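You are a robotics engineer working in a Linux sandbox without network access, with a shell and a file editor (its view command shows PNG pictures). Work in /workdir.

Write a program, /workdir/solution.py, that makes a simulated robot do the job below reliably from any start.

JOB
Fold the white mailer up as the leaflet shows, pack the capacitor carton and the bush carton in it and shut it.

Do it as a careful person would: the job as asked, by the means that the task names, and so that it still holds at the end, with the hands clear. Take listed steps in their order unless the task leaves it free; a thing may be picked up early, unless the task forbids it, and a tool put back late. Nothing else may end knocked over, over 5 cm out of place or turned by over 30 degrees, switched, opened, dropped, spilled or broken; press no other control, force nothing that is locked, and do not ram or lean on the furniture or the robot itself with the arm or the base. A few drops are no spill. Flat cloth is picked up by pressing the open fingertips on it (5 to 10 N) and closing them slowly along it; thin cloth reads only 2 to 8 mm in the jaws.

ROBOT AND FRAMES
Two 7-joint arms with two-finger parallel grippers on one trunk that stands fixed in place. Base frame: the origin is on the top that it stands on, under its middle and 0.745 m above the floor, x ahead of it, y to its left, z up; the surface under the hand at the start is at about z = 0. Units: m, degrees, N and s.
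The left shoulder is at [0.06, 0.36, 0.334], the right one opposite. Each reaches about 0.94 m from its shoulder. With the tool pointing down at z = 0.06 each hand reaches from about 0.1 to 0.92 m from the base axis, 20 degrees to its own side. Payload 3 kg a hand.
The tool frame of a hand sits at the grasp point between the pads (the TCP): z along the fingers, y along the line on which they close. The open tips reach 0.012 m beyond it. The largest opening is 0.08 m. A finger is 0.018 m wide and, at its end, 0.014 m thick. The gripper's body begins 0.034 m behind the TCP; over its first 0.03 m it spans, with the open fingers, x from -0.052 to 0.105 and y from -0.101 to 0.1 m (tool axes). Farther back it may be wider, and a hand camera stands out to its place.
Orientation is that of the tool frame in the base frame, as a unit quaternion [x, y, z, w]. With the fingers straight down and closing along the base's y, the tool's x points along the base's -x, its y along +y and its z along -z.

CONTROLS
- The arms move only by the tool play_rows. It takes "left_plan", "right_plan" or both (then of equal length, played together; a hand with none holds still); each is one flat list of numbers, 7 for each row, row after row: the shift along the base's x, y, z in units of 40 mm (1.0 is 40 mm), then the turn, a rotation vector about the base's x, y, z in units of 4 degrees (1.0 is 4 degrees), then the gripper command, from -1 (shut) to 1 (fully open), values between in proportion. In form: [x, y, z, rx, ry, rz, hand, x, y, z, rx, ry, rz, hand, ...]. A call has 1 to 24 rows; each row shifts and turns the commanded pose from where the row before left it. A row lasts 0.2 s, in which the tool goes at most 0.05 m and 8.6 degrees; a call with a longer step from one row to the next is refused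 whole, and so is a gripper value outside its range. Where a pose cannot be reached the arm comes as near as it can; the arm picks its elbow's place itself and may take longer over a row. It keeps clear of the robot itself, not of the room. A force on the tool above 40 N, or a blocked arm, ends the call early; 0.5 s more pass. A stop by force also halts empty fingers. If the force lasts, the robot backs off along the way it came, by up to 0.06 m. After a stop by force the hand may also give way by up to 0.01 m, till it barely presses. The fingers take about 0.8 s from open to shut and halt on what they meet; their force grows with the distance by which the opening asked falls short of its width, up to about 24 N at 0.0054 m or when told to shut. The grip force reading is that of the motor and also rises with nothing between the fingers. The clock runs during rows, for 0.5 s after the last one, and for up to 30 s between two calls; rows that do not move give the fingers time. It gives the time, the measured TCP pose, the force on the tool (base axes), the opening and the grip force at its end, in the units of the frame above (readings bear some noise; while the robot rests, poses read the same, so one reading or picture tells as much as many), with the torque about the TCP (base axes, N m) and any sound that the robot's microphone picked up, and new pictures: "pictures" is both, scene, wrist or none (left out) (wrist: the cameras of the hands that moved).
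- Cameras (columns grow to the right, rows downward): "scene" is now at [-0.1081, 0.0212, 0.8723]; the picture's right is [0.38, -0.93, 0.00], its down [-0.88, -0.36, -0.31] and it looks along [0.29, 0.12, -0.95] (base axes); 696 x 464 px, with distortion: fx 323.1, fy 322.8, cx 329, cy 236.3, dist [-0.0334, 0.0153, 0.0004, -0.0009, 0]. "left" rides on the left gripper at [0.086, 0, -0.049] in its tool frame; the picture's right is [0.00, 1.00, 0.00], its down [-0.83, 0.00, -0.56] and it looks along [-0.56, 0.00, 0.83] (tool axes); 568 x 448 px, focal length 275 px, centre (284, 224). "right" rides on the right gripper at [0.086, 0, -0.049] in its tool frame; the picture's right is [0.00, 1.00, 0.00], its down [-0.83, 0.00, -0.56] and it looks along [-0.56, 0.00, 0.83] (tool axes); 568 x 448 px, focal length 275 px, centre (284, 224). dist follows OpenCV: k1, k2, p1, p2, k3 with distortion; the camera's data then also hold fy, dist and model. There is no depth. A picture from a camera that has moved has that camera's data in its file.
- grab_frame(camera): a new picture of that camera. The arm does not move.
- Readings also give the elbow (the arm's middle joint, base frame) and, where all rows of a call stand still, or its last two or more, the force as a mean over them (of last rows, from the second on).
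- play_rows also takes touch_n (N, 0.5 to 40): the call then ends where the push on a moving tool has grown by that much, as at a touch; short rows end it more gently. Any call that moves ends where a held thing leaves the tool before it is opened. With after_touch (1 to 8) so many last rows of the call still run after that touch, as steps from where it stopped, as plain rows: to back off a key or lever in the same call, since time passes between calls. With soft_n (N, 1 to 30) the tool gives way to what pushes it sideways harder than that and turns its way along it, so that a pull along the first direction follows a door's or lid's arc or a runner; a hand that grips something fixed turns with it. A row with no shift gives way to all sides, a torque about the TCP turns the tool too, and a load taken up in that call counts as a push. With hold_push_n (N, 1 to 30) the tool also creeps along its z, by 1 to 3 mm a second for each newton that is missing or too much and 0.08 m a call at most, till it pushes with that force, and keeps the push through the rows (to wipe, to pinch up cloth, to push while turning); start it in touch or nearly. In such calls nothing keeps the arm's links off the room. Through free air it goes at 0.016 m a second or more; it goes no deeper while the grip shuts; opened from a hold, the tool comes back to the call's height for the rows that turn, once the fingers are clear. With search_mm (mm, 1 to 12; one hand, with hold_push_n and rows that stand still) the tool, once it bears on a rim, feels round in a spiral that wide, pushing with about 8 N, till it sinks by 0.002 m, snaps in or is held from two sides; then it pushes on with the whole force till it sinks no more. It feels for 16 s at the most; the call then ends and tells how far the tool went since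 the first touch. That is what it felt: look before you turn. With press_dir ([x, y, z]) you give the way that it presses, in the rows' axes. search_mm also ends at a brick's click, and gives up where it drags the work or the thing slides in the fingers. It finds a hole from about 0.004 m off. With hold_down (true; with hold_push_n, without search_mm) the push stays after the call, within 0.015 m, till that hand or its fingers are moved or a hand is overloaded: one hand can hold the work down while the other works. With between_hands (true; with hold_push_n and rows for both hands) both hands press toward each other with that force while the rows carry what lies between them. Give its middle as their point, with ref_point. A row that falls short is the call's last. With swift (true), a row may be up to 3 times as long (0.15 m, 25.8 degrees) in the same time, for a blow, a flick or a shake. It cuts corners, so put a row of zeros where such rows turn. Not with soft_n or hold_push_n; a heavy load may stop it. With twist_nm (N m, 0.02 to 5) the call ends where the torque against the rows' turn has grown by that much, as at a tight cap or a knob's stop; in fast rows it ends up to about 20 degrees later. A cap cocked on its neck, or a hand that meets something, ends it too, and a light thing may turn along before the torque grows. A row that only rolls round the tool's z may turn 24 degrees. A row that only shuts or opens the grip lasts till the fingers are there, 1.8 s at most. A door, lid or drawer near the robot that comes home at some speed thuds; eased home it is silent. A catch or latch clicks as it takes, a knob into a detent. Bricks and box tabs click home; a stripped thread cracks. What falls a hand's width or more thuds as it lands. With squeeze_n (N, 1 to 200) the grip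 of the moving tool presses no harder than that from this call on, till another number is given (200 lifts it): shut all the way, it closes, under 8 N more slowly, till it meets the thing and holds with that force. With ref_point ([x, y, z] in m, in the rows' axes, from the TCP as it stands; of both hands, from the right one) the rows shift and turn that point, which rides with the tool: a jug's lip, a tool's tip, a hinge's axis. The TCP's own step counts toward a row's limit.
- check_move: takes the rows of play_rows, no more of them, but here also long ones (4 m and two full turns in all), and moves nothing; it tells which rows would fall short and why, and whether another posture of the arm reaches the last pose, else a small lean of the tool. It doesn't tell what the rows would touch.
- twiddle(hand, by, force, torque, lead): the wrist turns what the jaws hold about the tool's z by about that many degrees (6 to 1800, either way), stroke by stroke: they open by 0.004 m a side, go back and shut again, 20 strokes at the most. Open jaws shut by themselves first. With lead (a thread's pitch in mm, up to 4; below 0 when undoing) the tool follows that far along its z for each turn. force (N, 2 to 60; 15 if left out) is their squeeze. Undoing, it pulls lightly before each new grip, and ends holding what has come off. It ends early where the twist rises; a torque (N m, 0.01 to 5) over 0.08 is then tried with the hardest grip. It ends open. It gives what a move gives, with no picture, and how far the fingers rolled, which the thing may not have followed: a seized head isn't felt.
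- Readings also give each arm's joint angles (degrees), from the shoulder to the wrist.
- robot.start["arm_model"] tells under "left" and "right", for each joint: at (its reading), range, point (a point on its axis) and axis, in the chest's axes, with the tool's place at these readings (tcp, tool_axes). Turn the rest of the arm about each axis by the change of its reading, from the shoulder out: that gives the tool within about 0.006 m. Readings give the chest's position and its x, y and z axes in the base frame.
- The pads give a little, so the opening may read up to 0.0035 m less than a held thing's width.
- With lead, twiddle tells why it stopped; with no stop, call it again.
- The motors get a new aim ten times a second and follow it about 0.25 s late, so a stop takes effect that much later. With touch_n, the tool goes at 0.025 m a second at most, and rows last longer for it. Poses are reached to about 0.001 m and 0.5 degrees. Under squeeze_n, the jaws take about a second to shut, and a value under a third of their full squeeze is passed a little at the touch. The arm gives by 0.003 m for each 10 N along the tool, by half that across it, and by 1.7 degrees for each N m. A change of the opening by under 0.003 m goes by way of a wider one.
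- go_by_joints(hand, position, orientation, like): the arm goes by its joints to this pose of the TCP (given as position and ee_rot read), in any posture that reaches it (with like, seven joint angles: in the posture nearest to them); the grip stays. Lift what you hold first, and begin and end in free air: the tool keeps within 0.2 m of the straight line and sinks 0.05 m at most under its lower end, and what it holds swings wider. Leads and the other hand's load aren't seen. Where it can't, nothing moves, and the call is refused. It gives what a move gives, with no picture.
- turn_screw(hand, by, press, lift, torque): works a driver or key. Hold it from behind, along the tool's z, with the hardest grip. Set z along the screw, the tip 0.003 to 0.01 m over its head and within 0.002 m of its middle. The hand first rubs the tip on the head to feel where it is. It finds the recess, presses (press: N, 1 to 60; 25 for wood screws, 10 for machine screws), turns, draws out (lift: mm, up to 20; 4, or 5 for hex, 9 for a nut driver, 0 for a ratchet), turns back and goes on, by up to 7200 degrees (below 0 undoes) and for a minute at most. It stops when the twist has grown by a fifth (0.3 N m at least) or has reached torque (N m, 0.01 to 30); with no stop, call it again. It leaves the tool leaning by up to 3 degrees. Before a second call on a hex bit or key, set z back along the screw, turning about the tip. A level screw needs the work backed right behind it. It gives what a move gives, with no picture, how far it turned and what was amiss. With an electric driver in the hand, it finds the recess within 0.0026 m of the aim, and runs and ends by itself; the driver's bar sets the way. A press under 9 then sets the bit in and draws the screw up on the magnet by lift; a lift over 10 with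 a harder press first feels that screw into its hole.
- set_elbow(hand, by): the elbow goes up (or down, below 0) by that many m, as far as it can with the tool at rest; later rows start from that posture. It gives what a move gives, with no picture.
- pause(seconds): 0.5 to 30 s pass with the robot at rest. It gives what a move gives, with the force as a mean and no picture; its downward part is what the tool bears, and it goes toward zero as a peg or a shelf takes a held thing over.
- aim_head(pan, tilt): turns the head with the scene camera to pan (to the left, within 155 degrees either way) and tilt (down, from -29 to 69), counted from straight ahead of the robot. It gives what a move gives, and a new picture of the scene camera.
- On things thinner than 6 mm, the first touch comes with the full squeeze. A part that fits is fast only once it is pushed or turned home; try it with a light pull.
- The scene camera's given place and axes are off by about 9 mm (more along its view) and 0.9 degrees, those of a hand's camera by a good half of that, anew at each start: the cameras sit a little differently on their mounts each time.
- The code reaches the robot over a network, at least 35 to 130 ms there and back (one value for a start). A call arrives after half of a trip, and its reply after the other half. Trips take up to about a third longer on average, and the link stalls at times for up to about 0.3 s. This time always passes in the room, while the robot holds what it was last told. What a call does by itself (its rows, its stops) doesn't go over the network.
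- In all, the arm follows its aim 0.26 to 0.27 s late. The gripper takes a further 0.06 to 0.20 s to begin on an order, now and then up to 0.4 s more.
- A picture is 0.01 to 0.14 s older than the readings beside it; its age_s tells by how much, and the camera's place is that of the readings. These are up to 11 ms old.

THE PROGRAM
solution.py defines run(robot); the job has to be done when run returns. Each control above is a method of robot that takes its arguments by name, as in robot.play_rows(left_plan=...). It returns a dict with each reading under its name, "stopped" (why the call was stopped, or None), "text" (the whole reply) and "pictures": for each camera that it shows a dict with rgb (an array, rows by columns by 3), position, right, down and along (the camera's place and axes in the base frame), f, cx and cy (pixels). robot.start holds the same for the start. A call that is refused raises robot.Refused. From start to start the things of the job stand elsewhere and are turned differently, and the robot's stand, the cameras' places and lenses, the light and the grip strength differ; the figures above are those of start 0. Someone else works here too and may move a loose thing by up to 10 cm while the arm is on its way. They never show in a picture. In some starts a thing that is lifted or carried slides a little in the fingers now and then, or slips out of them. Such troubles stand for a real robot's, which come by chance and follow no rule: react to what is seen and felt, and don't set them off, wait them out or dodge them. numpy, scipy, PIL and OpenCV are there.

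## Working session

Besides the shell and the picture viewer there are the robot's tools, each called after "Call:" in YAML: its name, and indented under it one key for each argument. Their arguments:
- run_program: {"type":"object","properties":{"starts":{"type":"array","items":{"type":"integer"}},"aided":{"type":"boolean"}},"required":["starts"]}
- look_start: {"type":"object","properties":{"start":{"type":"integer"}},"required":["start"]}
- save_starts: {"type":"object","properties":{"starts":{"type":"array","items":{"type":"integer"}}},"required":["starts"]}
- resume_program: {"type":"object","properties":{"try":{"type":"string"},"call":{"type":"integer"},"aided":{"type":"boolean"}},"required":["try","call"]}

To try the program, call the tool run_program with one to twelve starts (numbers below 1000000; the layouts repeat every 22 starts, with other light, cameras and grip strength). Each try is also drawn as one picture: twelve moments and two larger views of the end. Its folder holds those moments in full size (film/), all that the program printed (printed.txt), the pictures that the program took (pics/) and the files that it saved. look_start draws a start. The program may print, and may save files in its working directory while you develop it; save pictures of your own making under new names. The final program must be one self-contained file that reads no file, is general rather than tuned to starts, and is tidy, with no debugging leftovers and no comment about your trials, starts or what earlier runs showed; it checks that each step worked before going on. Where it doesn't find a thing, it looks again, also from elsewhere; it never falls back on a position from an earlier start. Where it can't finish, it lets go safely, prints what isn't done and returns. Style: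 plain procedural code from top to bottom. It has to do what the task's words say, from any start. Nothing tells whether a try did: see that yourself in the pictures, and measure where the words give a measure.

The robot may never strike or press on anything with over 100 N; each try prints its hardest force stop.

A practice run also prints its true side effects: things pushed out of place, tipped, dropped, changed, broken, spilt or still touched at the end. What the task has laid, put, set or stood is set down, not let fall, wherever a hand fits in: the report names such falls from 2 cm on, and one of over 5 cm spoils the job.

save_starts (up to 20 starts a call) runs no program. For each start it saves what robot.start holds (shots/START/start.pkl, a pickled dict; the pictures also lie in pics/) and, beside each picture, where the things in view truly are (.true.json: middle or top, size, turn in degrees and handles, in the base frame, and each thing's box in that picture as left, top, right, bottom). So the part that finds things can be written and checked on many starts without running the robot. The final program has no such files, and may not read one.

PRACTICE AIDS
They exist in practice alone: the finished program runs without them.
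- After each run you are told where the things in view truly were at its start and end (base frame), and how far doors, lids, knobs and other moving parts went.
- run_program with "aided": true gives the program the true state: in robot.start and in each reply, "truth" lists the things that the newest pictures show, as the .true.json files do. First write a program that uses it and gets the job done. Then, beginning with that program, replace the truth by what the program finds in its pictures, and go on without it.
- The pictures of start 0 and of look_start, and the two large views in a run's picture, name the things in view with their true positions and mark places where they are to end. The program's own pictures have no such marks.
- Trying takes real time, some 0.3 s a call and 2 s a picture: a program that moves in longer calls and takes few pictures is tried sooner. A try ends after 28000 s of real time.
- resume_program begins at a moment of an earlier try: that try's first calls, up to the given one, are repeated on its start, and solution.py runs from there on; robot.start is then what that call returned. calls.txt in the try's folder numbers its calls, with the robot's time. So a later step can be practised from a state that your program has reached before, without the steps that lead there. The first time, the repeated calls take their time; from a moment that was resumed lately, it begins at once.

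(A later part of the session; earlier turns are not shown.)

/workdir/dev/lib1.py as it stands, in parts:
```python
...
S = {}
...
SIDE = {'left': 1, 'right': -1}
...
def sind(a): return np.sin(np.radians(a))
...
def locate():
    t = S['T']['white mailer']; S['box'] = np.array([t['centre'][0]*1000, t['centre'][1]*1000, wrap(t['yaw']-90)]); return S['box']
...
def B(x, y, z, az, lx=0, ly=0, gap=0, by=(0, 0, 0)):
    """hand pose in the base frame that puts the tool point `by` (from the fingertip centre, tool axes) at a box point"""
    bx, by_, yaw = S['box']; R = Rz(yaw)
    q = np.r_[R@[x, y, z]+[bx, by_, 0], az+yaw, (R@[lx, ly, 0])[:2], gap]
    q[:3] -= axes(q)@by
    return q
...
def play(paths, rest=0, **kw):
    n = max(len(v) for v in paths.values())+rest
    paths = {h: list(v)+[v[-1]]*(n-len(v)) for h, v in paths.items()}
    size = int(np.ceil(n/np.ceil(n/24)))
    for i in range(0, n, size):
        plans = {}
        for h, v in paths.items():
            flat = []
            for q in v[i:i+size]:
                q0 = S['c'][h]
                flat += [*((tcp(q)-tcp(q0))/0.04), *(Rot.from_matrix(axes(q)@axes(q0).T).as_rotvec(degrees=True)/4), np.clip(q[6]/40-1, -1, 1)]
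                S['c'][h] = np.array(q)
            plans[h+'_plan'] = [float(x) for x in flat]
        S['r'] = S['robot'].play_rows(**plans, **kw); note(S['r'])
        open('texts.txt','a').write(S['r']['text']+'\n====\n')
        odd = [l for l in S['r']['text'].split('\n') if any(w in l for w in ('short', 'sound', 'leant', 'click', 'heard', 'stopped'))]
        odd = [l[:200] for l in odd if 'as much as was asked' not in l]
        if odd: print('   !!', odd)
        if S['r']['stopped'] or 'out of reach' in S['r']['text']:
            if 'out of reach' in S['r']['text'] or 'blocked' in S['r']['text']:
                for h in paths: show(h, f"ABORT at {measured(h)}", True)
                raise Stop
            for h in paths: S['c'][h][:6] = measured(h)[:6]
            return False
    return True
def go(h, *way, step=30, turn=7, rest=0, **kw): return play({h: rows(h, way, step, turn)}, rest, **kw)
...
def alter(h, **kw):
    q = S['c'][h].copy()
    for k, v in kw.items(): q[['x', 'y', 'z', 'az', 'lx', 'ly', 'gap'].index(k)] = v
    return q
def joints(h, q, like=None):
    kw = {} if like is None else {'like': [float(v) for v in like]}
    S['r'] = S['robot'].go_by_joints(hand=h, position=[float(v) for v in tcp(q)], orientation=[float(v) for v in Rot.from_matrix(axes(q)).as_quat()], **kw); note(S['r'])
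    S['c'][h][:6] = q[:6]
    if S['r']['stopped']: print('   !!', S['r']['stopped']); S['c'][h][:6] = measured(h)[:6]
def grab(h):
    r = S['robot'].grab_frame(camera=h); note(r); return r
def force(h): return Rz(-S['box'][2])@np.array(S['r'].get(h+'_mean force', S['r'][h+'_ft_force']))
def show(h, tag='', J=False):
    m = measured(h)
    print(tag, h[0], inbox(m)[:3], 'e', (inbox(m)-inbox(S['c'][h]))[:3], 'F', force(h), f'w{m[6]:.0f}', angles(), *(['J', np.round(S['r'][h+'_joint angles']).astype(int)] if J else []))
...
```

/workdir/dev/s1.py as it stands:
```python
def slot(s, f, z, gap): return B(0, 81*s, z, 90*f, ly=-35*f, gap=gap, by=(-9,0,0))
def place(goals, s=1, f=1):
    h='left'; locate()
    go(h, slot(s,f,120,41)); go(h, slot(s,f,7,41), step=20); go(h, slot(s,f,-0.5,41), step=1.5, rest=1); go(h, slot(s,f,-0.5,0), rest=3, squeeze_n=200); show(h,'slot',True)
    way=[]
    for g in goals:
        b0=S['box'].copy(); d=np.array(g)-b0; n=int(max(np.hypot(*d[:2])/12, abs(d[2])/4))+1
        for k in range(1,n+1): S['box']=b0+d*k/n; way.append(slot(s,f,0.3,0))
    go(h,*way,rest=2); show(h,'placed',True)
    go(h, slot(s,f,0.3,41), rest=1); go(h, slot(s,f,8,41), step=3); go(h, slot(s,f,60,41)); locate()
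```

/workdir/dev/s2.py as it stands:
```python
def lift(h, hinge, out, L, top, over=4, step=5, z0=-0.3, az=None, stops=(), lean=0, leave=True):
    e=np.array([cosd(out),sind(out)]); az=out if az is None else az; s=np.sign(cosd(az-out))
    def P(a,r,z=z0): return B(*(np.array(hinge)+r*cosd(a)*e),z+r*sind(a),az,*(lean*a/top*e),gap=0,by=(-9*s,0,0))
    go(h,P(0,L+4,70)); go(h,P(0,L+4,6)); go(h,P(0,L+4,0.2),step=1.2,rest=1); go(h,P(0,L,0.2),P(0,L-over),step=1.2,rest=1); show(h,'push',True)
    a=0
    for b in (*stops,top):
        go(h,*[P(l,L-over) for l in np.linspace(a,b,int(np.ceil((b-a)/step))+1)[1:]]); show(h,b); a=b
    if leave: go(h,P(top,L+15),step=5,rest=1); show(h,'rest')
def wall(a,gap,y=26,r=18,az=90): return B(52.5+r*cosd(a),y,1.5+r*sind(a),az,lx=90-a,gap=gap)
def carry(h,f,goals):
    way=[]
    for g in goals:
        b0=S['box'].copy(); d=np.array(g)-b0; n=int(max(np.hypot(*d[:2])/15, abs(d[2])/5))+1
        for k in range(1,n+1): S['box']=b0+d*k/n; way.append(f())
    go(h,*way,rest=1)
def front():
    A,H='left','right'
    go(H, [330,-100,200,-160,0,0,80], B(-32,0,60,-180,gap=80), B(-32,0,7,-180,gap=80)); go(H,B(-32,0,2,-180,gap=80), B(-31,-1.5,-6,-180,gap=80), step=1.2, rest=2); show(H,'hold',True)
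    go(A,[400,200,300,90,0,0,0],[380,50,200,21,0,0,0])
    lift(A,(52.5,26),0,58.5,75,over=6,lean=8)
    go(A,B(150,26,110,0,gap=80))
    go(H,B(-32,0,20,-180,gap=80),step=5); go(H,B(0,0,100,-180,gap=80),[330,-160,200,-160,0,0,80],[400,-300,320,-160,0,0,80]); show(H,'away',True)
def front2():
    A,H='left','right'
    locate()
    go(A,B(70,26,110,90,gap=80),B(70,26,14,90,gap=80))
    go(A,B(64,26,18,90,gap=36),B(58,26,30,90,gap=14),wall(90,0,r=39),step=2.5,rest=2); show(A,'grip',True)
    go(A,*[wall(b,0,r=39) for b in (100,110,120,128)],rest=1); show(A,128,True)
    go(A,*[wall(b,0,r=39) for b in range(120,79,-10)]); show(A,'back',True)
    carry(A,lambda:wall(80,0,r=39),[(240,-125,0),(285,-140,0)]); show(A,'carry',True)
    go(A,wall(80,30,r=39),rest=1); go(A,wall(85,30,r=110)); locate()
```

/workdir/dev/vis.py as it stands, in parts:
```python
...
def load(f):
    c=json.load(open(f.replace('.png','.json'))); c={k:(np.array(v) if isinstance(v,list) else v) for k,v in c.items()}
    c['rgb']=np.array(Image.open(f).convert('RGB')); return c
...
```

Call:
run_program:
  starts: [0]
  aided: true

```text
start 0: the program ran to its end; ended at 52 s after 20 calls; force stops 0; side effects: none; picture: runs/037_start0/film.png
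truly, at the start (base frame, m): white mailer middle [0.19, -0.055, 0.002], turned 111.0 degrees; capacitor carton middle [0.035, 0.228, 0.009], turned -47.0 degrees; white mailer inside top [0.187, -0.057, 0.003], turned 111.0 degrees; bush carton middle [0.17, 0.215, 0.009], turned -129.0 degrees; mailer leaflet middle [0.495, -0.199, 0.133], turned -80.0 degrees; yellow t-shirt middle [0.311, 0.308, 0.032], its own corners (two of the hem, then the upper outer ends) [[0.29, 0.365, 0.001], [0.337, 0.315, 0.001], [0.301, 0.202, 0.004], [0.275, 0.28, 0.001]], the middle of its top edge [0.278, 0.293, 0.059], 18% lying open; switch base leaflet middle [0.579, 0.662, 0.468], turned -90.0 degrees; green shorts middle [0.601, 0.264, 0.031], its own corners (two of the hem, then the upper outer ends) [[0.638, 0.233, 0.001], [0.675, 0.33, 0.002], [0.484, 0.33, 0.002], [0.559, 0.211, 0.002]], the middle of its top edge [0.5, 0.178, 0.001], 22% lying open; white mailer left front ear middle [0.304, -0.127, 0.002], turned to -0.0 degrees (shut 90.0, open 0.0); white mailer front wall middle [0.267, -0.026, 0.002], turned to 0.0 degrees (shut 90.0, open 0.0); white mailer right front ear middle [0.227, 0.075, 0.002], turned to -0.0 degrees (shut 90.0, open 0.0); white mailer left outer wall middle [0.233, -0.165, 0.002], turned to -0.0 degrees (shut 90.0, open 0.0); white mailer left wall top middle [0.245, -0.196, 0.002], turned to 0.0 degrees (shut 90.0, open 0.0); white mailer left inner wall middle [0.256, -0.226, 0.002], turned to 0.0 degrees (shut 90.0, open 0.0)
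truly, at the end (base frame, m): white mailer middle [0.15, -0.072, 0.002], turned 113.0 degrees; capacitor carton middle [0.035, 0.228, 0.009], turned -47.0 degrees; white mailer inside top [0.147, -0.074, 0.003], turned 113.0 degrees; bush carton middle [0.17, 0.215, 0.009], turned -129.0 degrees; white mailer left front ear middle [0.262, -0.142, 0.017], turned to 0.0 degrees (shut 90.0, open 0.0); white mailer front wall middle [0.221, -0.042, 0.018], turned to 33.8 degrees (shut 90.0, open 0.0); mailer leaflet middle [0.518, -0.205, 0.133], turned -85.0 degrees; white mailer left outer wall middle [0.196, -0.181, 0.002], turned to -0.0 degrees (shut 90.0, open 0.0); white mailer left wall top middle [0.209, -0.211, 0.002], turned to 0.0 degrees (shut 90.0, open 0.0); white mailer left inner wall middle [0.222, -0.241, 0.002], turned to 0.0 degrees (shut 90.0, open 0.0); white mailer right front ear middle [0.178, 0.057, 0.017], turned to 0.0 degrees (shut 90.0, open 0.0); white mailer left back ear middle [0.118, -0.203, 0.002], turned to 0.0 degrees (shut 90.0, open 0.0); white mailer back wall middle [0.075, -0.104, 0.002], turned to -0.0 degrees (shut 90.0, open 0.0); white mailer right outer wall middle [0.105, 0.037, 0.002], turned to 0.0 degrees (shut 90.0, open 0.0); white mailer right wall top middle [0.092, 0.067, 0.002], turned to 0.0 degrees (shut 90.0, open 0.0); white mailer left lid wing middle [0.039, -0.226, 0.002], turned to 0.0 degrees (shut 90.0, open 0.0)
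truly, parts that move: white mailer left front ear turns from 90 (shut) to 0 (open) degrees: -0 at the start, -0 to -0 on the way, 0 at the end; white mailer front wall turns from 90 (shut) to 0 (open) degrees: 0 at the start, 0 to 71.6 on the way, 33.8 at the end; white mailer right front ear turns from 90 (shut) to 0 (open) degrees: -0 at the start, -0 to -0 on the way, 0 at the end; white mailer left outer wall turns from 90 (shut) to 0 (open) degrees: -0 at the start, -0 to 0.1 on the way, -0 at the end; white mailer left wall top turns from 90 (shut) to 0 (open) degrees: 0 at the start, 0 to 0 on the way, 0 at the end; white mailer left inner wall turns from 90 (shut) to 0 (open) degrees: 0 at the start, 0 to 0 on the way, 0 at the end; white mailer back wall turns from 90 (shut) to 0 (open) degrees: -0 at the start, -0 to -0 on the way, -0 at the end; white mailer right back ear turns from 90 (shut) to 0 (open) degrees: 0 at the start, 0 to 0 on the way, 0 at the end
hold r [-32.1  -0.2   2.8] e [-1.1  1.3  8.8] F [-6.4 -0.9 26.1] w80 |+ |- @[190. -55.   2.] 21 tilt 0 J [ 71  18  -8 166 -31  -4  74]
push l [120.9  25.1   0.1] e [ 6.9 -0.9  0.4] F [13.5 -0.   4.1] w0 |+ |- @[191. -55.   2.] 21 tilt 0 J [ 54  24   1 149  -5   7 -98]
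75 l [79.4 25.  55.7] e [ 4.3 -1.   6.6] F [ 9.9  4.9 17.7] w0 F=72 |+ |- @[190. -55.   2.] 21 tilt 0
rest l [81.5 25.2 69.6] e [ 1.  -0.8  0.2] F [ 0.7  0.5 -0.1] w0 F=34 |+ |- @[190. -55.   2.] 21 tilt 0
away r [ 108.9 -302.6  321.1] e [0.6 1.4 1.1] F [-1.  -0.1 -0.3] w80 F=34 |+ |- @[190. -55.   2.] 21 tilt 0 J [ 18 -37  -7 153  -4  64  -6]
grip l [53.2 25.5 39.1] e [ 0.7 -0.5 -1.4] F [ 0.1 -0.1 -0.2] w0 F=34 |+ |- @[150. -72.   2.] 23 tilt 0 J [ 46  16  15 152 -19  13  10]
128 l [29.6 25.1 31.8] e [ 1.1 -0.9 -0.4] F [-0.5  0.6 -0.5] w0 F=34 |+ |- @[150. -72.   2.] 23 tilt 0 J [ 86  21  -6 143 -59  42  65]
back l [61.3 24.1 39.5] e [ 2.1 -1.9 -0.4] F [ 0.3 -0.4 -0.9] w0 F=34 |+ |- @[150. -72.   2.] 23 tilt 0 J [ 27  18  32 152   1  14 -12]
carry l [59.6 25.1 39.7] e [ 0.3 -0.9 -0.2] F [-0.4 -0.8  0.5] w0 F=34 |+ |- @[150. -72.   2.] 23 tilt 0 J [ 30  34  27 121 -12  35 -27]
```

```bash
cd /workdir && cat dev/layouts.py | head -60; python3 - <<'EOF'
import json,glob
for s in range(22):
    T={}
    for f in glob.glob(f'shots/{s}/pics/*.true.json'):
        d=json.load(open(f))
        for t in (d if isinstance(d,list) else d.get('things',d.get('truth'))): T[t['name']]=t
    print(s,*[f"{n.split()[-1] if 'carton' not in n else n[:3]} {[round(v*1000) for v in T[n]['centre'][:2]]} {T[n].get('yaw')}|" for n in ('white mailer','mailer leaflet','capacitor carton','bush carton') if n in T], [(n,[round(v*1000) for v in t['centre'][:2]]) for n,t in T.items() if 'mailer' not in n and 'carton' not in n and 'centre' in t])
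print(T.get('mailer leaflet'))
EOF
```

```text
import json,glob,numpy as np,cv2
def things(s):
    T={}
    for f in sorted(glob.glob(f'/workdir/shots/{s}/pics/*.true.json')):
        d=json.load(open(f))
        for t in (d if isinstance(d,list) else d['things']): T[t['name']]=t
    return T
half=[(0,-111),(85,-111),(85,-109),(108,-107.5),(132.5,-93),(132.5,-55.5),(88,-55),(147.5,-53.6),(154,-49.5),(209.5,-47),(209.5,47),(154,49.5),(147.5,53.6),(88,55),(132.5,55.5),(132.5,93),(108,107.5),(85,109),(77,113.5),(90,117.5),(105,129),(125.5,156),(125.5,187),(77,204),(72,212),(72,248),(57,263),(0,263)]
OUT=np.array(half+[(-a,b) for a,b in half[::-1]])/1000
def R2(a): a=np.radians(a); return np.array([[np.cos(a),-np.sin(a)],[np.sin(a),np.cos(a)]])
if __name__=='__main__':
    tiles=[]
    for s in range(22):
        T=things(s); im=np.full((250,330,3),255,np.uint8); k=220
        px=lambda P:np.round(np.stack([130-np.array(P)[...,1]*k,170-np.array(P)[...,0]*k],-1)).astype(np.int32)
        for n,t in T.items():
            if 'moves' in t or t.get('centre') is None: continue
            c=np.array(t['centre'][:2])
            if n=='white mailer': cv2.polylines(im,[px(c+OUT@R2(t['yaw']).T)],True,(0,0,0))
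            elif t.get('size') and t.get('yaw') is not None:
                a,b=np.array(t['size'][:2])/2; cv2.polylines(im,[px(c+np.array([[a,b],[a,-b],[-a,-b],[-a,b]])@R2(t['yaw']).T)],True,(255,0,0) if 'leaf' in n else (0,0,255))
            else: cv2.circle(im,tuple(px(c).tolist()),int(0.11*k),(0,160,0))
        for c,r in (((0,0),.055),((.06,.36),.085),((.06,-.36),.085)): cv2.circle(im,tuple(px(c).tolist()),int(r*k),(120,120,120),2)
        cv2.putText(im,str(s),(3,15),0,0.5,(0,0,0)); cv2.rectangle(im,(0,0),(329,249),(0,0,0)); tiles.append(im)
        L=T.get('mailer leaflet')
        print(s,T['white mailer']['centre'][:2],T['white mailer']['yaw'],L and (L['centre'],L.get('size'),L.get('yaw')))
    tiles+= [tiles[0]*0]*2
    cv2.imwrite('/tmp/lay.png',np.vstack([np.hstack(tiles[i:i+6]) for i in range(0,24,6)]))
0 mailer [190, -55] 111.0| leaflet [495, -199] -80.0| cap [35, 228] -47.0| bus [170, 215] -129.0| [('yellow t-shirt', [311, 308]), ('switch base leaflet', [579, 662]), ('green shorts', [601, 264])]
1 mailer [283, -330] 123.0| cap [134, -583] -54.0| bus [171, -707] 13.0| [('yellow t-shirt', [39, -758]), ('green shorts', [-251, -714])]
2 mailer [250, -258] 125.0| cap [358, -537] 131.0| bus [259, -539] -61.0| [('yellow t-shirt', [39, -658]), ('switch base leaflet', [-229, -1012]), ('green shorts', [-251, -614])]
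3 mailer [186, -77] 162.0| leaflet [519, -118] -93.0| cap [96, 127] 58.0| bus [183, 126] 136.0| [('green shorts', [601, 264]), ('yellow t-shirt', [311, 308]), ('switch base leaflet', [579, 662])]
4 mailer [132, -86] -89.0| leaflet [519, -132] -108.0| cap [167, 244] -69.0| bus [210, 151] -71.0| [('yellow t-shirt', [311, 308]), ('green shorts', [601, 264])]
5 mailer [169, -24] 159.0| leaflet [483, -140] -103.0| cap [13, 199] -82.0| bus [138, 209] 47.0| [('yellow t-shirt', [311, 308]), ('green shorts', [601, 265]), ('switch base leaflet', [578, 662])]
6 mailer [195, -129] 145.0| leaflet [501, -177] -89.0| cap [130, 210] 10.0| bus [24, 174] 154.0| [('green shorts', [601, 265]), ('yellow t-shirt', [311, 308])]
7 mailer [199, -273] 80.0| cap [285, -654] 165.0| bus [132, -670] 44.0| [('yellow t-shirt', [-11, -708])]
8 mailer [209, -199] 100.0| cap [313, -525] -157.0| bus [312, -661] -179.0| []
9 mailer [198, -287] 93.0| cap [329, -519] 109.0| bus [195, -678] -143.0| [('yellow t-shirt', [39, -658]), ('switch base leaflet', [-229, -1012]), ('green shorts', [-251, -614])]
10 mailer [234, -220] 116.0| cap [280, -698] -171.0| bus [238, -570] -155.0| []
11 mailer [244, -288] 32.0| cap [289, -556] 143.0| bus [200, -568] -174.0| [('yellow t-shirt', [89, -708]), ('switch base leaflet', [-179, -1062]), ('green shorts', [-201, -664])]
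12 mailer [208, -271] 65.0| cap [236, -744] -161.0| bus [184, -593] -166.0| [('yellow t-shirt', [-11, -708])]
13 mailer [221, -276] 61.0| cap [145, -562] 86.0| bus [279, -517] -139.0| [('yellow t-shirt', [-11, -708]), ('green shorts', [-301, -664])]
14 mailer [283, -330] 83.0| cap [321, -609] -71.0| bus [257, -694] -164.0| [('yellow t-shirt', [39, -758]), ('green shorts', [-251, -714])]
15 mailer [279, -248] 66.0| cap [313, -474] 36.0| bus [214, -675] 173.0| []
16 mailer [184, -14] -166.0| leaflet [496, -129] -96.0| cap [56, 179] 145.0| bus [140, 196] 85.0| [('yellow t-shirt', [311, 308]), ('green shorts', [601, 265])]
17 mailer [231, -269] 119.0| cap [282, -594] 35.0| bus [251, -683] 106.0| [('yellow t-shirt', [-11, -708]), ('switch base leaflet', [-279, -1062])]
18 mailer [211, -292] 78.0| cap [172, -611] -172.0| bus [182, -751] -14.0| [('yellow t-shirt', [-11, -708]), ('patterned pencil case', [746, 217])]
19 mailer [183, -98] 132.0| leaflet [501, -194] -78.0| cap [38, 157] -174.0| bus [143, 163] 113.0| [('green shorts', [601, 265]), ('yellow t-shirt', [311, 308]), ('switch base leaflet', [578, 662])]
20 mailer [292, -315] 105.0| cap [239, -620] -25.0| bus [384, -581] -111.0| [('yellow t-shirt', [89, -708]), ('green shorts', [-201, -665]), ('switch base leaflet', [-179, -1062])]
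21 mailer [212, -83] 146.0| leaflet [537, -131] -100.0| cap [122, 206] -121.0| bus [25, 169] 49.0| [('green shorts', [601, 265]), ('yellow t-shirt', [311, 308]), ('switch base leaflet', [578, 662])]
{'name': 'mailer leaflet', 'centre': [0.537, -0.131, 0.133], 'size': [0.42, 0.193, 0.265], 'yaw': -100.0, 'tilt': 0, 'foot_top_z': [0.0, 0.265], 'box': [0, 111, 112, 283]}
```

```bash
cd /workdir && python3 - <<'EOF'
s=open('dev/s2.py').read()
s=s[:s.index('def front2')]+'''def front2():
    A,H='left','right'
    locate()
    go(A,B(70,26,110,90,gap=80),B(70,26,11,90,gap=80))
    go(A,B(64,26,13,90,gap=30),wall(90,0,r=16),step=2.5,rest=2); show(A,'grip',True)
    go(A,*[wall(b,0,r=19) for b in (100,110,120)],rest=1); show(A,120,True)
    go(A,wall(100,0,r=19),wall(90,0,r=19),wall(85,50,r=19),rest=1)
    go(A,wall(85,50,r=42),wall(85,0,r=42),rest=3); show(A,'regrip')
    go(A,*[wall(b,0,r=41) for b in (100,110,120,129)],rest=1); show(A,129,True)
    go(A,*[wall(b,0,r=41) for b in (120,110,100)]); show(A,'back',True)
    carry(A,lambda:wall(100,0,r=42),[(240,-125,0),(285,-140,0)]); show(A,'carry',True)
    go(A,wall(100,80,r=42),rest=2); go(A,wall(100,80,r=110)); locate(); show(A,'free')
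def hold(h,x,y,az,gap=80,z=-5,lx=0,ly=0,by=(0,0,0)):
    P=lambda z:B(x,y,z,az,lx,ly,gap,by)
    go(h,P(110),P(8)); go(h,P(z),step=1.2,rest=2); show(h,'hold',True)
def unhold(h,z=100):
    go(h,alter(h,z=S['c'][h][2]+15),step=4); go(h,alter(h,z=z))
'''
open('dev/s2.py','w').write(s)
EOF
cat dev/lib1.py dev/s1.py dev/s2.py > solution.py; cat >> solution.py <<'EOF'
def main():
    A,H='left','right'
    front(); front2()
    go(A,B(-100,120,120,0))
    go(H,[330,-130,220,-180,0,0,80]); hold(H,20,30,-180)
    grab('scene')
    lift(A,(-52.5,100),180,148,50,over=2,az=0,stops=(10,25))
    grab('scene')
EOF
```

```text
(no output)
```

Call:
run_program:
  starts: [0]
  aided: true

```text
start 0: the program ran to its end; ended at 72 s after 30 calls; force stops 1, the hardest at 41 N; side effects: spares mailer is still touched; picture: runs/038_start0/film.png
truly, at the start (base frame, m): white mailer middle [0.19, -0.055, 0.002], turned 111.0 degrees; capacitor carton middle [0.035, 0.228, 0.009], turned -47.0 degrees; white mailer inside top [0.187, -0.057, 0.003], turned 111.0 degrees; bush carton middle [0.17, 0.215, 0.009], turned -129.0 degrees; mailer leaflet middle [0.495, -0.199, 0.133], turned -80.0 degrees; yellow t-shirt middle [0.311, 0.308, 0.032], its own corners (two of the hem, then the upper outer ends) [[0.29, 0.365, 0.001], [0.337, 0.315, 0.001], [0.301, 0.202, 0.004], [0.275, 0.28, 0.001]], the middle of its top edge [0.278, 0.293, 0.059], 18% lying open; switch base leaflet middle [0.579, 0.662, 0.468], turned -90.0 degrees; green shorts middle [0.601, 0.264, 0.031], its own corners (two of the hem, then the upper outer ends) [[0.638, 0.233, 0.001], [0.675, 0.33, 0.002], [0.484, 0.33, 0.002], [0.559, 0.211, 0.002]], the middle of its top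 edge [0.5, 0.178, 0.001], 22% lying open; white mailer left front ear middle [0.304, -0.127, 0.002], turned to -0.0 degrees (shut 90.0, open 0.0); white mailer front wall middle [0.267, -0.026, 0.002], turned to 0.0 degrees (shut 90.0, open 0.0); white mailer right front ear middle [0.227, 0.075, 0.002], turned to -0.0 degrees (shut 90.0, open 0.0); white mailer left outer wall middle [0.233, -0.165, 0.002], turned to -0.0 degrees (shut 90.0, open 0.0); white mailer left wall top middle [0.245, -0.196, 0.002], turned to 0.0 degrees (shut 90.0, open 0.0); white mailer left inner wall middle [0.256, -0.226, 0.002], turned to 0.0 degrees (shut 90.0, open 0.0)
truly, at the end (base frame, m): white mailer middle [0.27, -0.141, 0.002], turned 91.0 degrees; capacitor carton middle [0.035, 0.228, 0.009], turned -47.0 degrees; white mailer inside top [0.266, -0.141, 0.003], turned 91.0 degrees; bush carton middle [0.17, 0.215, 0.009], turned -129.0 degrees; white mailer front wall middle [0.337, -0.14, 0.027], turned to 61.7 degrees (shut 90.0, open 0.0); white mailer right front ear middle [0.335, -0.032, 0.026], turned to 0.0 degrees (shut 90.0, open 0.0); white mailer right outer wall middle [0.269, -0.023, 0.002], turned to 0.0 degrees (shut 90.0, open 0.0); white mailer back wall middle [0.188, -0.142, 0.002], turned to 0.0 degrees (shut 90.0, open 0.0); white mailer tuck flap middle [0.031, -0.143, 0.002], turned to 0.0 degrees (shut 90.0, open 0.0); white mailer lid middle [0.108, -0.143, 0.002], turned to 0.0 degrees (shut 90.0, open 0.0); white mailer right wall top middle [0.268, 0.01, 0.002], turned to -0.0 degrees (shut 90.0, open 0.0); white mailer left outer wall middle [0.272, -0.259, 0.002], turned to 0.0 degrees (shut 90.0, open 0.0); white mailer right inner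 wall middle [0.268, 0.042, 0.002], turned to 0.0 degrees (shut 90.0, open 0.0); white mailer left back ear middle [0.191, -0.249, 0.002], turned to 0.1 degrees (shut 90.0, open 0.0); white mailer left wall top middle [0.272, -0.291, 0.002], turned to 0.0 degrees (shut 90.0, open 0.0); white mailer left lid wing middle [0.109, -0.241, 0.002], turned to 0.0 degrees (shut 90.0, open 0.0)
truly, parts that move: white mailer left front ear turns from 90 (shut) to 0 (open) degrees: -0 at the start, -0 to -0 on the way, 0 at the end; white mailer front wall turns from 90 (shut) to 0 (open) degrees: 0 at the start, 0 to 118.9 on the way, 61.7 at the end; white mailer right front ear turns from 90 (shut) to 0 (open) degrees: -0 at the start, -0 to -0 on the way, 0 at the end; white mailer left outer wall turns from 90 (shut) to 0 (open) degrees: -0 at the start, -0 to 0.1 on the way, 0 at the end; white mailer left wall top turns from 90 (shut) to 0 (open) degrees: 0 at the start, 0 to 0 on the way, 0 at the end; white mailer left inner wall turns from 90 (shut) to 0 (open) degrees: 0 at the start, 0 to 0 on the way, 0 at the end; white mailer back wall turns from 90 (shut) to 0 (open) degrees: -0 at the start, -0 to 3 on the way, 0 at the end; white mailer right back ear turns from 90 (shut) to 0 (open) degrees: 0 at the start, 0 to 0.1 on the way, 0.1 at the end
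hold r [-31.8  -0.9   2.8] e [-0.8  0.6  8.8] F [-5.6 -3.4 27.3] w80 |+ |- @[190. -55.   2.] 21 tilt 0 J [ 70  18  -8 166 -35  -4  76]
push l [120.8  25.9   0.2] e [ 6.8 -0.1  0.5] F [14.1 -0.2  3.9] w0 |+ |- @[190. -55.   2.] 21 tilt 0 J [  55   24    0  149   -3    7 -100]
75 l [79.3 24.8 56. ] e [ 4.3 -1.2  6.9] F [10.6  6.4 19.4] w0 F=72 |+ |- @[190. -55.   2.] 21 tilt 0
rest l [81.5 25.1 69.8] e [ 1.1 -0.9  0.4] F [-0.1  0.  -0.1] w0 F=34 |+ |- @[190. -55.   2.] 21 tilt 0
away r [ 108.8 -302.6  320.9] e [0.5 1.4 0.9] F [-0.6  0.1  0.3] w80 F=34 |+ |- @[190. -55.   2.] 21 tilt 0 J [ 18 -37  -7 153  -5  64  -6]
grip l [52.9 26.  20.8] e [0.4 0.  3.3] F [-3.1  0.3  8.7] w6 F=78 |+ |- @[184. -57.   2.] 21 tilt 0 J [ 48  20  12 152 -22  10  12]
120 l [45.3 25.  19.6] e [ 2.3 -1.   1.7] F [-0.2 -1.1  1.4] w3 F=119 |+ |- @[193. -55.   2.] 21 tilt 0 J [ 93  22 -19 145 -55  28  58]
regrip l [55.5 23.4 44.3] e [-0.6 -2.6  0.9] F [-1.4  0.5  4.3] w5 F=63 |+ |- @[171. -64.   2.] 21 tilt 0
   !! ['stopped in row 9 (left hand): the force on the tool passed its limit at 41 N (the readings are from after the stop); the commanded pose is now the measured one']
129 l [27.2 23.3 49.6] e [0. 0. 0.] F [-0.3 -0.3  0.7] w3 F=115 B=3 |+ |- @[188. -58.   5.] 21 tilt 3 J [ 80  16  -3 145 -56  37  59]
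back l [45.3 23.8 48.6] e [-0.1 -2.2  6.7] F [-1.9  3.8 20.6] w3 F=99 |+ |- @[191. -56.   2.] 21 tilt 0 J [ 62  14   2 151 -36  18  31]
carry l [45.  23.9 48.7] e [-0.2 -2.1  5.8] F [-3.9  2.5 14.4] w4 F=88 |+ |- @[ 275. -141.    2.] 0 tilt 0 J [ 51  27   9 129 -33  23  -1]
free l [ 48.   27.9 108.5] e [-0.9  1.8 -1.3] F [ 0.1  0.4 -0.7] w80 F=62 |+ |- @[ 270. -141.    2.] 1 tilt 0
hold r [20.9 31.8  3. ] e [0.9 1.8 8. ] F [-0.2 -5.  21.4] w80 F=62 |+ |- @[ 270. -141.    2.] 1 tilt 0 J [ 132  -70 -112  154 -101   63  104]
   !! ["left hand out of reach, approached as far as the arm can: row 2 (row 2: the arm would meet the robot's body; short by 0.012 m and 0.0 degrees)"]
ABORT at [ 56.4 -44.2  37.5   1.   -0.2   0.1   0. ] l [-211.8  100.5   37.5] e [ 1.7  0.5 31.5] F [ 0.9  0.2 -0.2] w0 |+ |- @[ 270. -141.    2.] 1 tilt 0 J [ 58  18  26 152 -34  14 -64]
```

```bash
cd /workdir
cat >> dev/lib1.py <<'EOF'
def fly(h, q):
    q = np.array(q, float); s = SIDE[h]
    j1 = -s*np.degrees(np.arctan2(q[1]-360*s, q[0]-60))
    joints(h, q, [j1, 10, 0, 140, 0, 30, s*q[3]-180+j1])
EOF
python3 - <<'EOF'
s=open('dev/s2.py').read()
s=s[:s.index('def front()')]+'''PARK={'right':[480,-380,330,-180,0,0,80],'left':[480,300,330,90,0,0,80]}
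def front():
    A,H='left','right'
    fly(H,[330,-60,200,-160,0,0,80]); go(H, B(-32,0,60,-180,gap=80), B(-32,0,7,-180,gap=80)); go(H,B(-32,0,2,-180,gap=80), B(-31,-1.5,-6,-180,gap=80), step=1.2, rest=2); show(H,'hold',True)
    fly(A,[390,50,200,21,0,0,0])
    lift(A,(52.5,26),0,58.5,75,over=6,lean=8)
    go(A,[400,120,200,21,0,0,80])
    go(H,B(-32,0,20,-180,gap=80),step=5); go(H,B(0,0,100,-180,gap=80),[400,-130,290,-160,0,0,80]); fly(H,PARK[H])
def front2():
    A,H='left','right'
    locate()
    fly(A,B(90,26,130,90,gap=80)); go(A,B(70,26,60,90,gap=80),B(70,26,11,90,gap=80))
    go(A,B(64,26,13,90,gap=30),wall(90,0,r=18),step=2.5,rest=2); show(A,'grip')
    go(A,*[wall(b,0,r=20) for b in (100,110,122)],rest=1); show(A,120,True)
    go(A,*[wall(b,0,r=20) for b in (115,105)]); show(A,'back')
    carry(A,lambda:wall(105,0,r=21),[(240,-125,0),(285,-140,0)]); show(A,'carry',True)
    go(A,wall(102,80,r=21),rest=2); go(A,wall(102,80,r=110)); locate(); show(A,'free')
def hold(h,x,y,az,gap=80,z=-5,lx=0,ly=0,by=(0,0,0)):
    P=lambda z:B(x,y,z,az,lx,ly,gap,by)
    go(h,P(110),P(8)); go(h,P(z),step=1.2,rest=2); show(h,'hold',True)
def unhold(h,z=100):
    go(h,alter(h,z=S['c'][h][2]+15),step=4); go(h,alter(h,z=z))
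'''
open('dev/s2.py','w').write(s)
EOF
cat dev/lib1.py dev/s1.py dev/s2.py > solution.py; cat >> solution.py <<'EOF'
def main():
    A,H='left','right'
    front(); front2()
    fly(A,B(-190,100,110,0))
    fly(H,[400,-130,290,-180,0,0,80]); hold(H,20,30,-180)
    grab('scene')
    lift(A,(-52.5,100),180,148,50,over=2,az=0,stops=(10,25))
    grab('scene')
EOF
```

```text
(no output)
```

Call:
run_program:
  starts: [0]
  aided: true

```text
start 0: the program crashed; ended at 49 s after 24 calls; force stops 1, the hardest at 40 N; side effects: none; picture: runs/039_start0/film.png
truly, at the start (base frame, m): white mailer middle [0.19, -0.055, 0.002], turned 111.0 degrees; capacitor carton middle [0.035, 0.228, 0.009], turned -47.0 degrees; white mailer inside top [0.187, -0.057, 0.003], turned 111.0 degrees; bush carton middle [0.17, 0.215, 0.009], turned -129.0 degrees; mailer leaflet middle [0.495, -0.199, 0.133], turned -80.0 degrees; yellow t-shirt middle [0.311, 0.308, 0.032], its own corners (two of the hem, then the upper outer ends) [[0.29, 0.365, 0.001], [0.337, 0.315, 0.001], [0.301, 0.202, 0.004], [0.275, 0.28, 0.001]], the middle of its top edge [0.278, 0.293, 0.059], 18% lying open; switch base leaflet middle [0.579, 0.662, 0.468], turned -90.0 degrees; green shorts middle [0.601, 0.264, 0.031], its own corners (two of the hem, then the upper outer ends) [[0.638, 0.233, 0.001], [0.675, 0.33, 0.002], [0.484, 0.33, 0.002], [0.559, 0.211, 0.002]], the middle of its top edge [0.5, 0.178, 0.001], 22% lying open; white mailer left front ear middle [0.304, -0.127, 0.002], turned to -0.0 degrees (shut 90.0, open 0.0); white mailer front wall middle [0.267, -0.026, 0.002], turned to 0.0 degrees (shut 90.0, open 0.0); white mailer right front ear middle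 [0.227, 0.075, 0.002], turned to -0.0 degrees (shut 90.0, open 0.0); white mailer left outer wall middle [0.233, -0.165, 0.002], turned to -0.0 degrees (shut 90.0, open 0.0); white mailer left wall top middle [0.245, -0.196, 0.002], turned to 0.0 degrees (shut 90.0, open 0.0); white mailer left inner wall middle [0.256, -0.226, 0.002], turned to 0.0 degrees (shut 90.0, open 0.0)
truly, at the end (base frame, m): white mailer middle [0.184, -0.057, 0.002], turned 111.0 degrees; capacitor carton middle [0.035, 0.228, 0.009], turned -47.0 degrees; white mailer inside top [0.181, -0.058, 0.003], turned 111.0 degrees; bush carton middle [0.17, 0.215, 0.009], turned -129.0 degrees; white mailer left outer wall middle [0.227, -0.167, 0.002], turned to 0.0 degrees (shut 90.0, open 0.0); white mailer front wall middle [0.261, -0.027, 0.002], turned to 1.1 degrees (shut 90.0, open 0.0); white mailer left wall top middle [0.239, -0.197, 0.002], turned to -0.0 degrees (shut 90.0, open 0.0); white mailer left inner wall middle [0.251, -0.227, 0.002], turned to -0.0 degrees (shut 90.0, open 0.0); mailer leaflet middle [0.495, -0.199, 0.133], turned -80.0 degrees; white mailer left back ear middle [0.149, -0.187, 0.002], turned to 0.0 degrees (shut 90.0, open 0.0); white mailer back wall middle [0.108, -0.087, 0.002], turned to 0.0 degrees (shut 90.0, open 0.0); white mailer right front ear middle [0.22, 0.073, 0.002], turned to 0.0 degrees (shut 90.0, open 0.0); white mailer right outer wall middle [0.141, 0.053, 0.002], turned to 0.0 degrees (shut 90.0, open 0.0); white mailer left lid wing middle [0.069, -0.208, 0.002], turned to 0.0 degrees (shut 90.0, open 0.0); white mailer right wall top middle [0.129, 0.084, 0.002], turned to 0.0 degrees (shut 90.0, open 0.0); white mailer right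 back ear middle [0.07, 0.014, 0.002], turned to 0.0 degrees (shut 90.0, open 0.0)
truly, parts that move: white mailer left front ear turns from 90 (shut) to 0 (open) degrees: -0 at the start, -0 to -0 on the way, 0 at the end; white mailer front wall turns from 90 (shut) to 0 (open) degrees: 0 at the start, 0 to 1.1 on the way, 1.1 at the end; white mailer right front ear turns from 90 (shut) to 0 (open) degrees: -0 at the start, -0 to -0 on the way, 0 at the end; white mailer left outer wall turns from 90 (shut) to 0 (open) degrees: -0 at the start, -0 to -0 on the way, 0 at the end; white mailer left wall top turns from 90 (shut) to 0 (open) degrees: 0 at the start, 0 to 0 on the way, -0 at the end; white mailer left inner wall turns from 90 (shut) to 0 (open) degrees: 0 at the start, 0 to 0 on the way, -0 at the end; white mailer right outer wall turns from 90 (shut) to 0 (open) degrees: -0 at the start, -0 to -0 on the way, 0 at the end; white mailer left back ear turns from 90 (shut) to 0 (open) degrees: 0 at the start, 0 to 0 on the way, 0 at the end
hold r [-31.3  -0.3   2.6] e [-0.3  1.2  8.6] F [-7.  -0.5 25.7] w80 |+ |- @[190. -55.   2.] 21 tilt 0 J [ 71  18  -6 167 -22  -5  66]
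   !! ['stopped in row 4 (left hand): the force on the tool passed its limit at 40 N (the readings are from after the stop); the commanded pose is now the measured one']
push l [121.9  24.9   0.1] e [0. 0. 0.] F [-0.1 -0.7  1. ] w0 |+ |- @[191. -55.   2.] 21 tilt 0 J [ 52  24   2 149  -8   7 -96]
75 l [73.9 26.  48.9] e [-1.1  0.  -0.2] F [ 0.4 -0.1  0.2] w0 F=1 |+ |- @[184. -57.   2.] 21 tilt 0
rest l [80.5 26.6 70.2] e [0.1 0.6 0.8] F [-0.3 -0.7 -0.8] w0 F=1 |+ |- @[184. -57.   2.] 21 tilt 0
grip l [52.9 26.5 19.9] e [0.4 0.5 0.4] F [-0.4  0.1 -0.3] w0 F=1 |+ |- @[184. -57.   2.] 21 tilt 0
120 l [42.4 26.3 19.8] e [0.4 0.3 1.3] F [-0.1  0.9 -0.1] w0 F=1 |+ |- @[184. -57.   2.] 21 tilt 0 J [104  24 -27 145 -50  28  57]
back l [47.  25.1 21.9] e [-0.3 -0.9  1.1] F [-0.2  0.2  0.5] w0 F=1 |+ |- @[184. -57.   2.] 21 tilt 0
carry l [47.1 24.  21.9] e [ 0.  -2.   0.1] F [ 0.  -0.8  0. ] w0 F=1 |+ |- @[184. -57.   2.] 21 tilt 0 J [ 69  31  -8 128 -34  16   4]
free l [100.6 -99.1 107.9] e [-0.9  0.9 -1.2] F [-0.  -0.1  0.7] w80 F=1 |+ |- @[184. -57.   2.] 21 tilt 0
Traceback (most recent call last):
  File "solution.py", line 12, in run
    try: main()
         ~~~~^^
  File "solution.py", line 173, in main
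    fly(A,B(-190,100,110,0))
    ~~~^^^^^^^^^^^^^^^^^^^^^
  File "solution.py", line 122, in fly
    joints(h, q, [j1, 10, 0, 140, 0, 30, s*q[3]-180+j1])
    ~~~~~~^^^^^^^^^^^^^^^^^^^^^^^^^^^^^^^^^^^^^^^^^^^^^^
  File "solution.py", line 99, in joints
    S['r'] = S['robot'].go_by_joints(hand=h, position=[float(v) for v in tcp(q)], orientation=[float(v) for v in Rot.from_matrix(axes(q)).as_quat()], **kw); note(S['r'])
             ~~~~~~~~~~~~~~~~~~~~~~~^^^^^^^^^^^^^^^^^^^^^^^^^^^^^^^^^^^^^^^^^^^^^^^^^^^^^^^^^^^^^^^^^^^^^^^^^^^^^^^^^^^^^^^^^^^^^^^^^^^^^^^^^^^^^^^^^^^^^^^
Refused: it found no way there; nothing moved
```

```bash
cd /workdir && cat dev/lib1.py > solution.py; sed -i "s/if odd: print('   !!', odd)/pass/" solution.py; cat >> solution.py <<'EOF'
def main():
    A,H='left','right'
    fly(H,[480,-380,330,-180,0,0,80]); fly(A,[390,50,200,21,0,0,0])
    for lx,ly in ((0,0),(0,-4),(0,-10),(-3,-10),(0,-20)):
        for z in (0.2,-0.7,-2):
            P=lambda x,z:B(x,26,z,0,lx,ly,by=(-9,14,0))
            n=0; F=[]
            for k in range(6):
                go(A,P(135+k,5)); a=go(A,P(135+k,z),step=1.2,rest=1); F.append(force(A)[2]); b=a and go(A,P(125+k,z),step=1.2,rest=1); n+=(not a)*10+(a and not b)
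            print(lx,ly,z,'stops',n,np.array(F))
EOF
```

```text
(no output)
```

Call:
run_program:
  starts: [0]
  aided: true

```text
start 0: the program ran to its end; ended at 460 s after 271 calls; force stops 5, the hardest at 40 N; side effects: none; picture: runs/040_start0/film.png
truly, at the start (base frame, m): white mailer middle [0.19, -0.055, 0.002], turned 111.0 degrees; capacitor carton middle [0.035, 0.228, 0.009], turned -47.0 degrees; white mailer inside top [0.187, -0.057, 0.003], turned 111.0 degrees; bush carton middle [0.17, 0.215, 0.009], turned -129.0 degrees; mailer leaflet middle [0.495, -0.199, 0.133], turned -80.0 degrees; yellow t-shirt middle [0.311, 0.308, 0.032], its own corners (two of the hem, then the upper outer ends) [[0.29, 0.365, 0.001], [0.337, 0.315, 0.001], [0.301, 0.202, 0.004], [0.275, 0.28, 0.001]], the middle of its top edge [0.278, 0.293, 0.059], 18% lying open; switch base leaflet middle [0.579, 0.662, 0.468], turned -90.0 degrees; green shorts middle [0.601, 0.264, 0.031], its own corners (two of the hem, then the upper outer ends) [[0.638, 0.233, 0.001], [0.675, 0.33, 0.002], [0.484, 0.33, 0.002], [0.559, 0.211, 0.002]], the middle of its top edge [0.5, 0.178, 0.001], 22% lying open; white mailer left front ear middle [0.304, -0.127, 0.002], turned to -0.0 degrees (shut 90.0, open 0.0); white mailer front wall middle [0.267, -0.026, 0.002], turned to 0.0 degrees (shut 90.0, open 0.0); white mailer right front ear middle [0.227, 0.075, 0.002], turned to -0.0 degrees (shut 90.0, open 0.0); white mailer left outer wall middle [0.233, -0.165, 0.002], turned to -0.0 degrees (shut 90.0, open 0.0); white mailer left wall top middle [0.245, -0.196, 0.002], turned to 0.0 degrees (shut 90.0, open 0.0); white mailer left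 inner wall middle [0.256, -0.226, 0.002], turned to 0.0 degrees (shut 90.0, open 0.0)
truly, at the end (base frame, m): white mailer middle [0.19, -0.055, 0.002], turned 111.0 degrees; capacitor carton middle [0.035, 0.228, 0.009], turned -47.0 degrees; white mailer inside top [0.187, -0.057, 0.003], turned 111.0 degrees; bush carton middle [0.17, 0.215, 0.009], turned -129.0 degrees; white mailer front wall middle [0.267, -0.026, 0.002], turned to 0.0 degrees (shut 90.0, open 0.0); white mailer right front ear middle [0.227, 0.075, 0.002], turned to -0.0 degrees (shut 90.0, open 0.0); white mailer left front ear middle [0.304, -0.127, 0.002], turned to -0.0 degrees (shut 90.0, open 0.0); white mailer right outer wall middle [0.148, 0.055, 0.002], turned to -0.0 degrees (shut 90.0, open 0.0); white mailer right wall top middle [0.136, 0.086, 0.002], turned to 0.0 degrees (shut 90.0, open 0.0); white mailer left outer wall middle [0.233, -0.165, 0.002], turned to -0.0 degrees (shut 90.0, open 0.0); white mailer right inner wall middle [0.125, 0.116, 0.002], turned to 0.0 degrees (shut 90.0, open 0.0); white mailer left wall top middle [0.245, -0.196, 0.002], turned to 0.0 degrees (shut 90.0, open 0.0); white mailer back wall middle [0.114, -0.085, 0.002], turned to -0.0 degrees (shut 90.0, open 0.0); white mailer right back ear middle [0.076, 0.017, 0.002], turned to 0.0 degrees (shut 90.0, open 0.0); white mailer left inner wall middle [0.256, -0.226, 0.002], turned to 0.0 degrees (shut 90.0, open 0.0); white mailer left back ear middle [0.154, -0.185, 0.002], turned to 0.0 degrees (shut 90.0, open 0.0)
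truly, parts that move: white mailer left front ear turns from 90 (shut) to 0 (open) degrees: -0 at the start, -0 to -0 on the way, -0 at the end; white mailer front wall turns from 90 (shut) to 0 (open) degrees: 0 at the start, 0 to 0 on the way, 0 at the end; white mailer right front ear turns from 90 (shut) to 0 (open) degrees: -0 at the start, -0 to -0 on the way, -0 at the end; white mailer left outer wall turns from 90 (shut) to 0 (open) degrees: -0 at the start, -0 to -0 on the way, -0 at the end; white mailer left wall top turns from 90 (shut) to 0 (open) degrees: 0 at the start, 0 to 0 on the way, 0 at the end; white mailer left inner wall turns from 90 (shut) to 0 (open) degrees: 0 at the start, 0 to 0 on the way, 0 at the end; white mailer right outer wall turns from 90 (shut) to 0 (open) degrees: -0 at the start, -0 to -0 on the way, -0 at the end; white mailer right wall top turns from 90 (shut) to 0 (open) degrees: 0 at the start, 0 to 0 on the way, 0 at the end
0 0 0.2 stops 0 [ 3.4  0.3 -0.8  3.1 -0.3  2.9]
0 0 -0.7 stops 11 [0.9 2.3 1.4 0.2 1.6 0.5]
0 0 -2 stops 12 [ 5.   6.6 -0.2  8.8  7.   6.3]
0 -4 0.2 stops 0 [1.5 1.6 0.5 1.3 0.7 1.6]
0 -4 -0.7 stops 0 [ 3.3  2.8  1.2  2.2  0.6 -0.2]
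0 -4 -2 stops 0 [4.3 3.1 4.1 4.8 9.3 6.7]
0 -10 0.2 stops 0 [1.1 2.3 2.6 0.3 1.2 2.2]
0 -10 -0.7 stops 0 [2.7 5.3 1.3 1.  0.7 0.4]
0 -10 -2 stops 0 [6.3 3.3 3.6 4.9 5.3 5.4]
-3 -10 0.2 stops 0 [-0.6  0.   1.5  1.5  0.8 -1.1]
-3 -10 -0.7 stops 0 [0.9 1.7 0.5 0.3 1.1 0.5]
-3 -10 -2 stops 0 [2.6 5.6 5.3 3.8 6.1 4.8]
0 -20 0.2 stops 0 [1.6 3.6 1.6 2.3 0.6 3.4]
0 -20 -0.7 stops 0 [1.7 2.7 0.1 2.9 1.4 2.3]
0 -20 -2 stops 0 [7.1 7.3 2.4 4.8 6.  4.5]
```

```bash
cd /workdir
python3 - <<'EOF'
s=open('dev/s2.py').read()
s=s.replace("z+r*sind(a),az,*(lean*a/top*e),gap=0,by=(-9*s,0,0))","z+0.98+r*sind(a),az,*(lean*a/top*e+side*np.array([-e[1],e[0]])),gap=0,by=(-9*s,0,0))").replace("lean=0, leave=True","lean=0, leave=True, side=-4")
s=s.replace("B(-32,0,7,-180,gap=80)); go(H,B(-32,0,2,-180,gap=80), B(-31,-1.5,-6,-180,gap=80)","B(-32,0,7,-180,-4,gap=80)); go(H,B(-32,0,2,-180,-4,gap=80), B(-31,-1.5,-6,-180,-4,gap=80)")
open('dev/s2.py','w').write(s)
EOF
cat dev/lib1.py dev/s1.py dev/s2.py > solution.py; cat >> solution.py <<'EOF'
def main():
    A,H='left','right'
    front(); front2()
    fly(A,B(-190,100,110,0))
    fly(H,[400,-130,290,-180,0,0,80]); hold(H,20,30,-180,lx=4)
    grab('scene')
    lift(A,(-52.5,100),180,148,50,over=2,az=0,stops=(10,25),side=4)
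    grab('scene')
EOF
```

```text
(no output)
```

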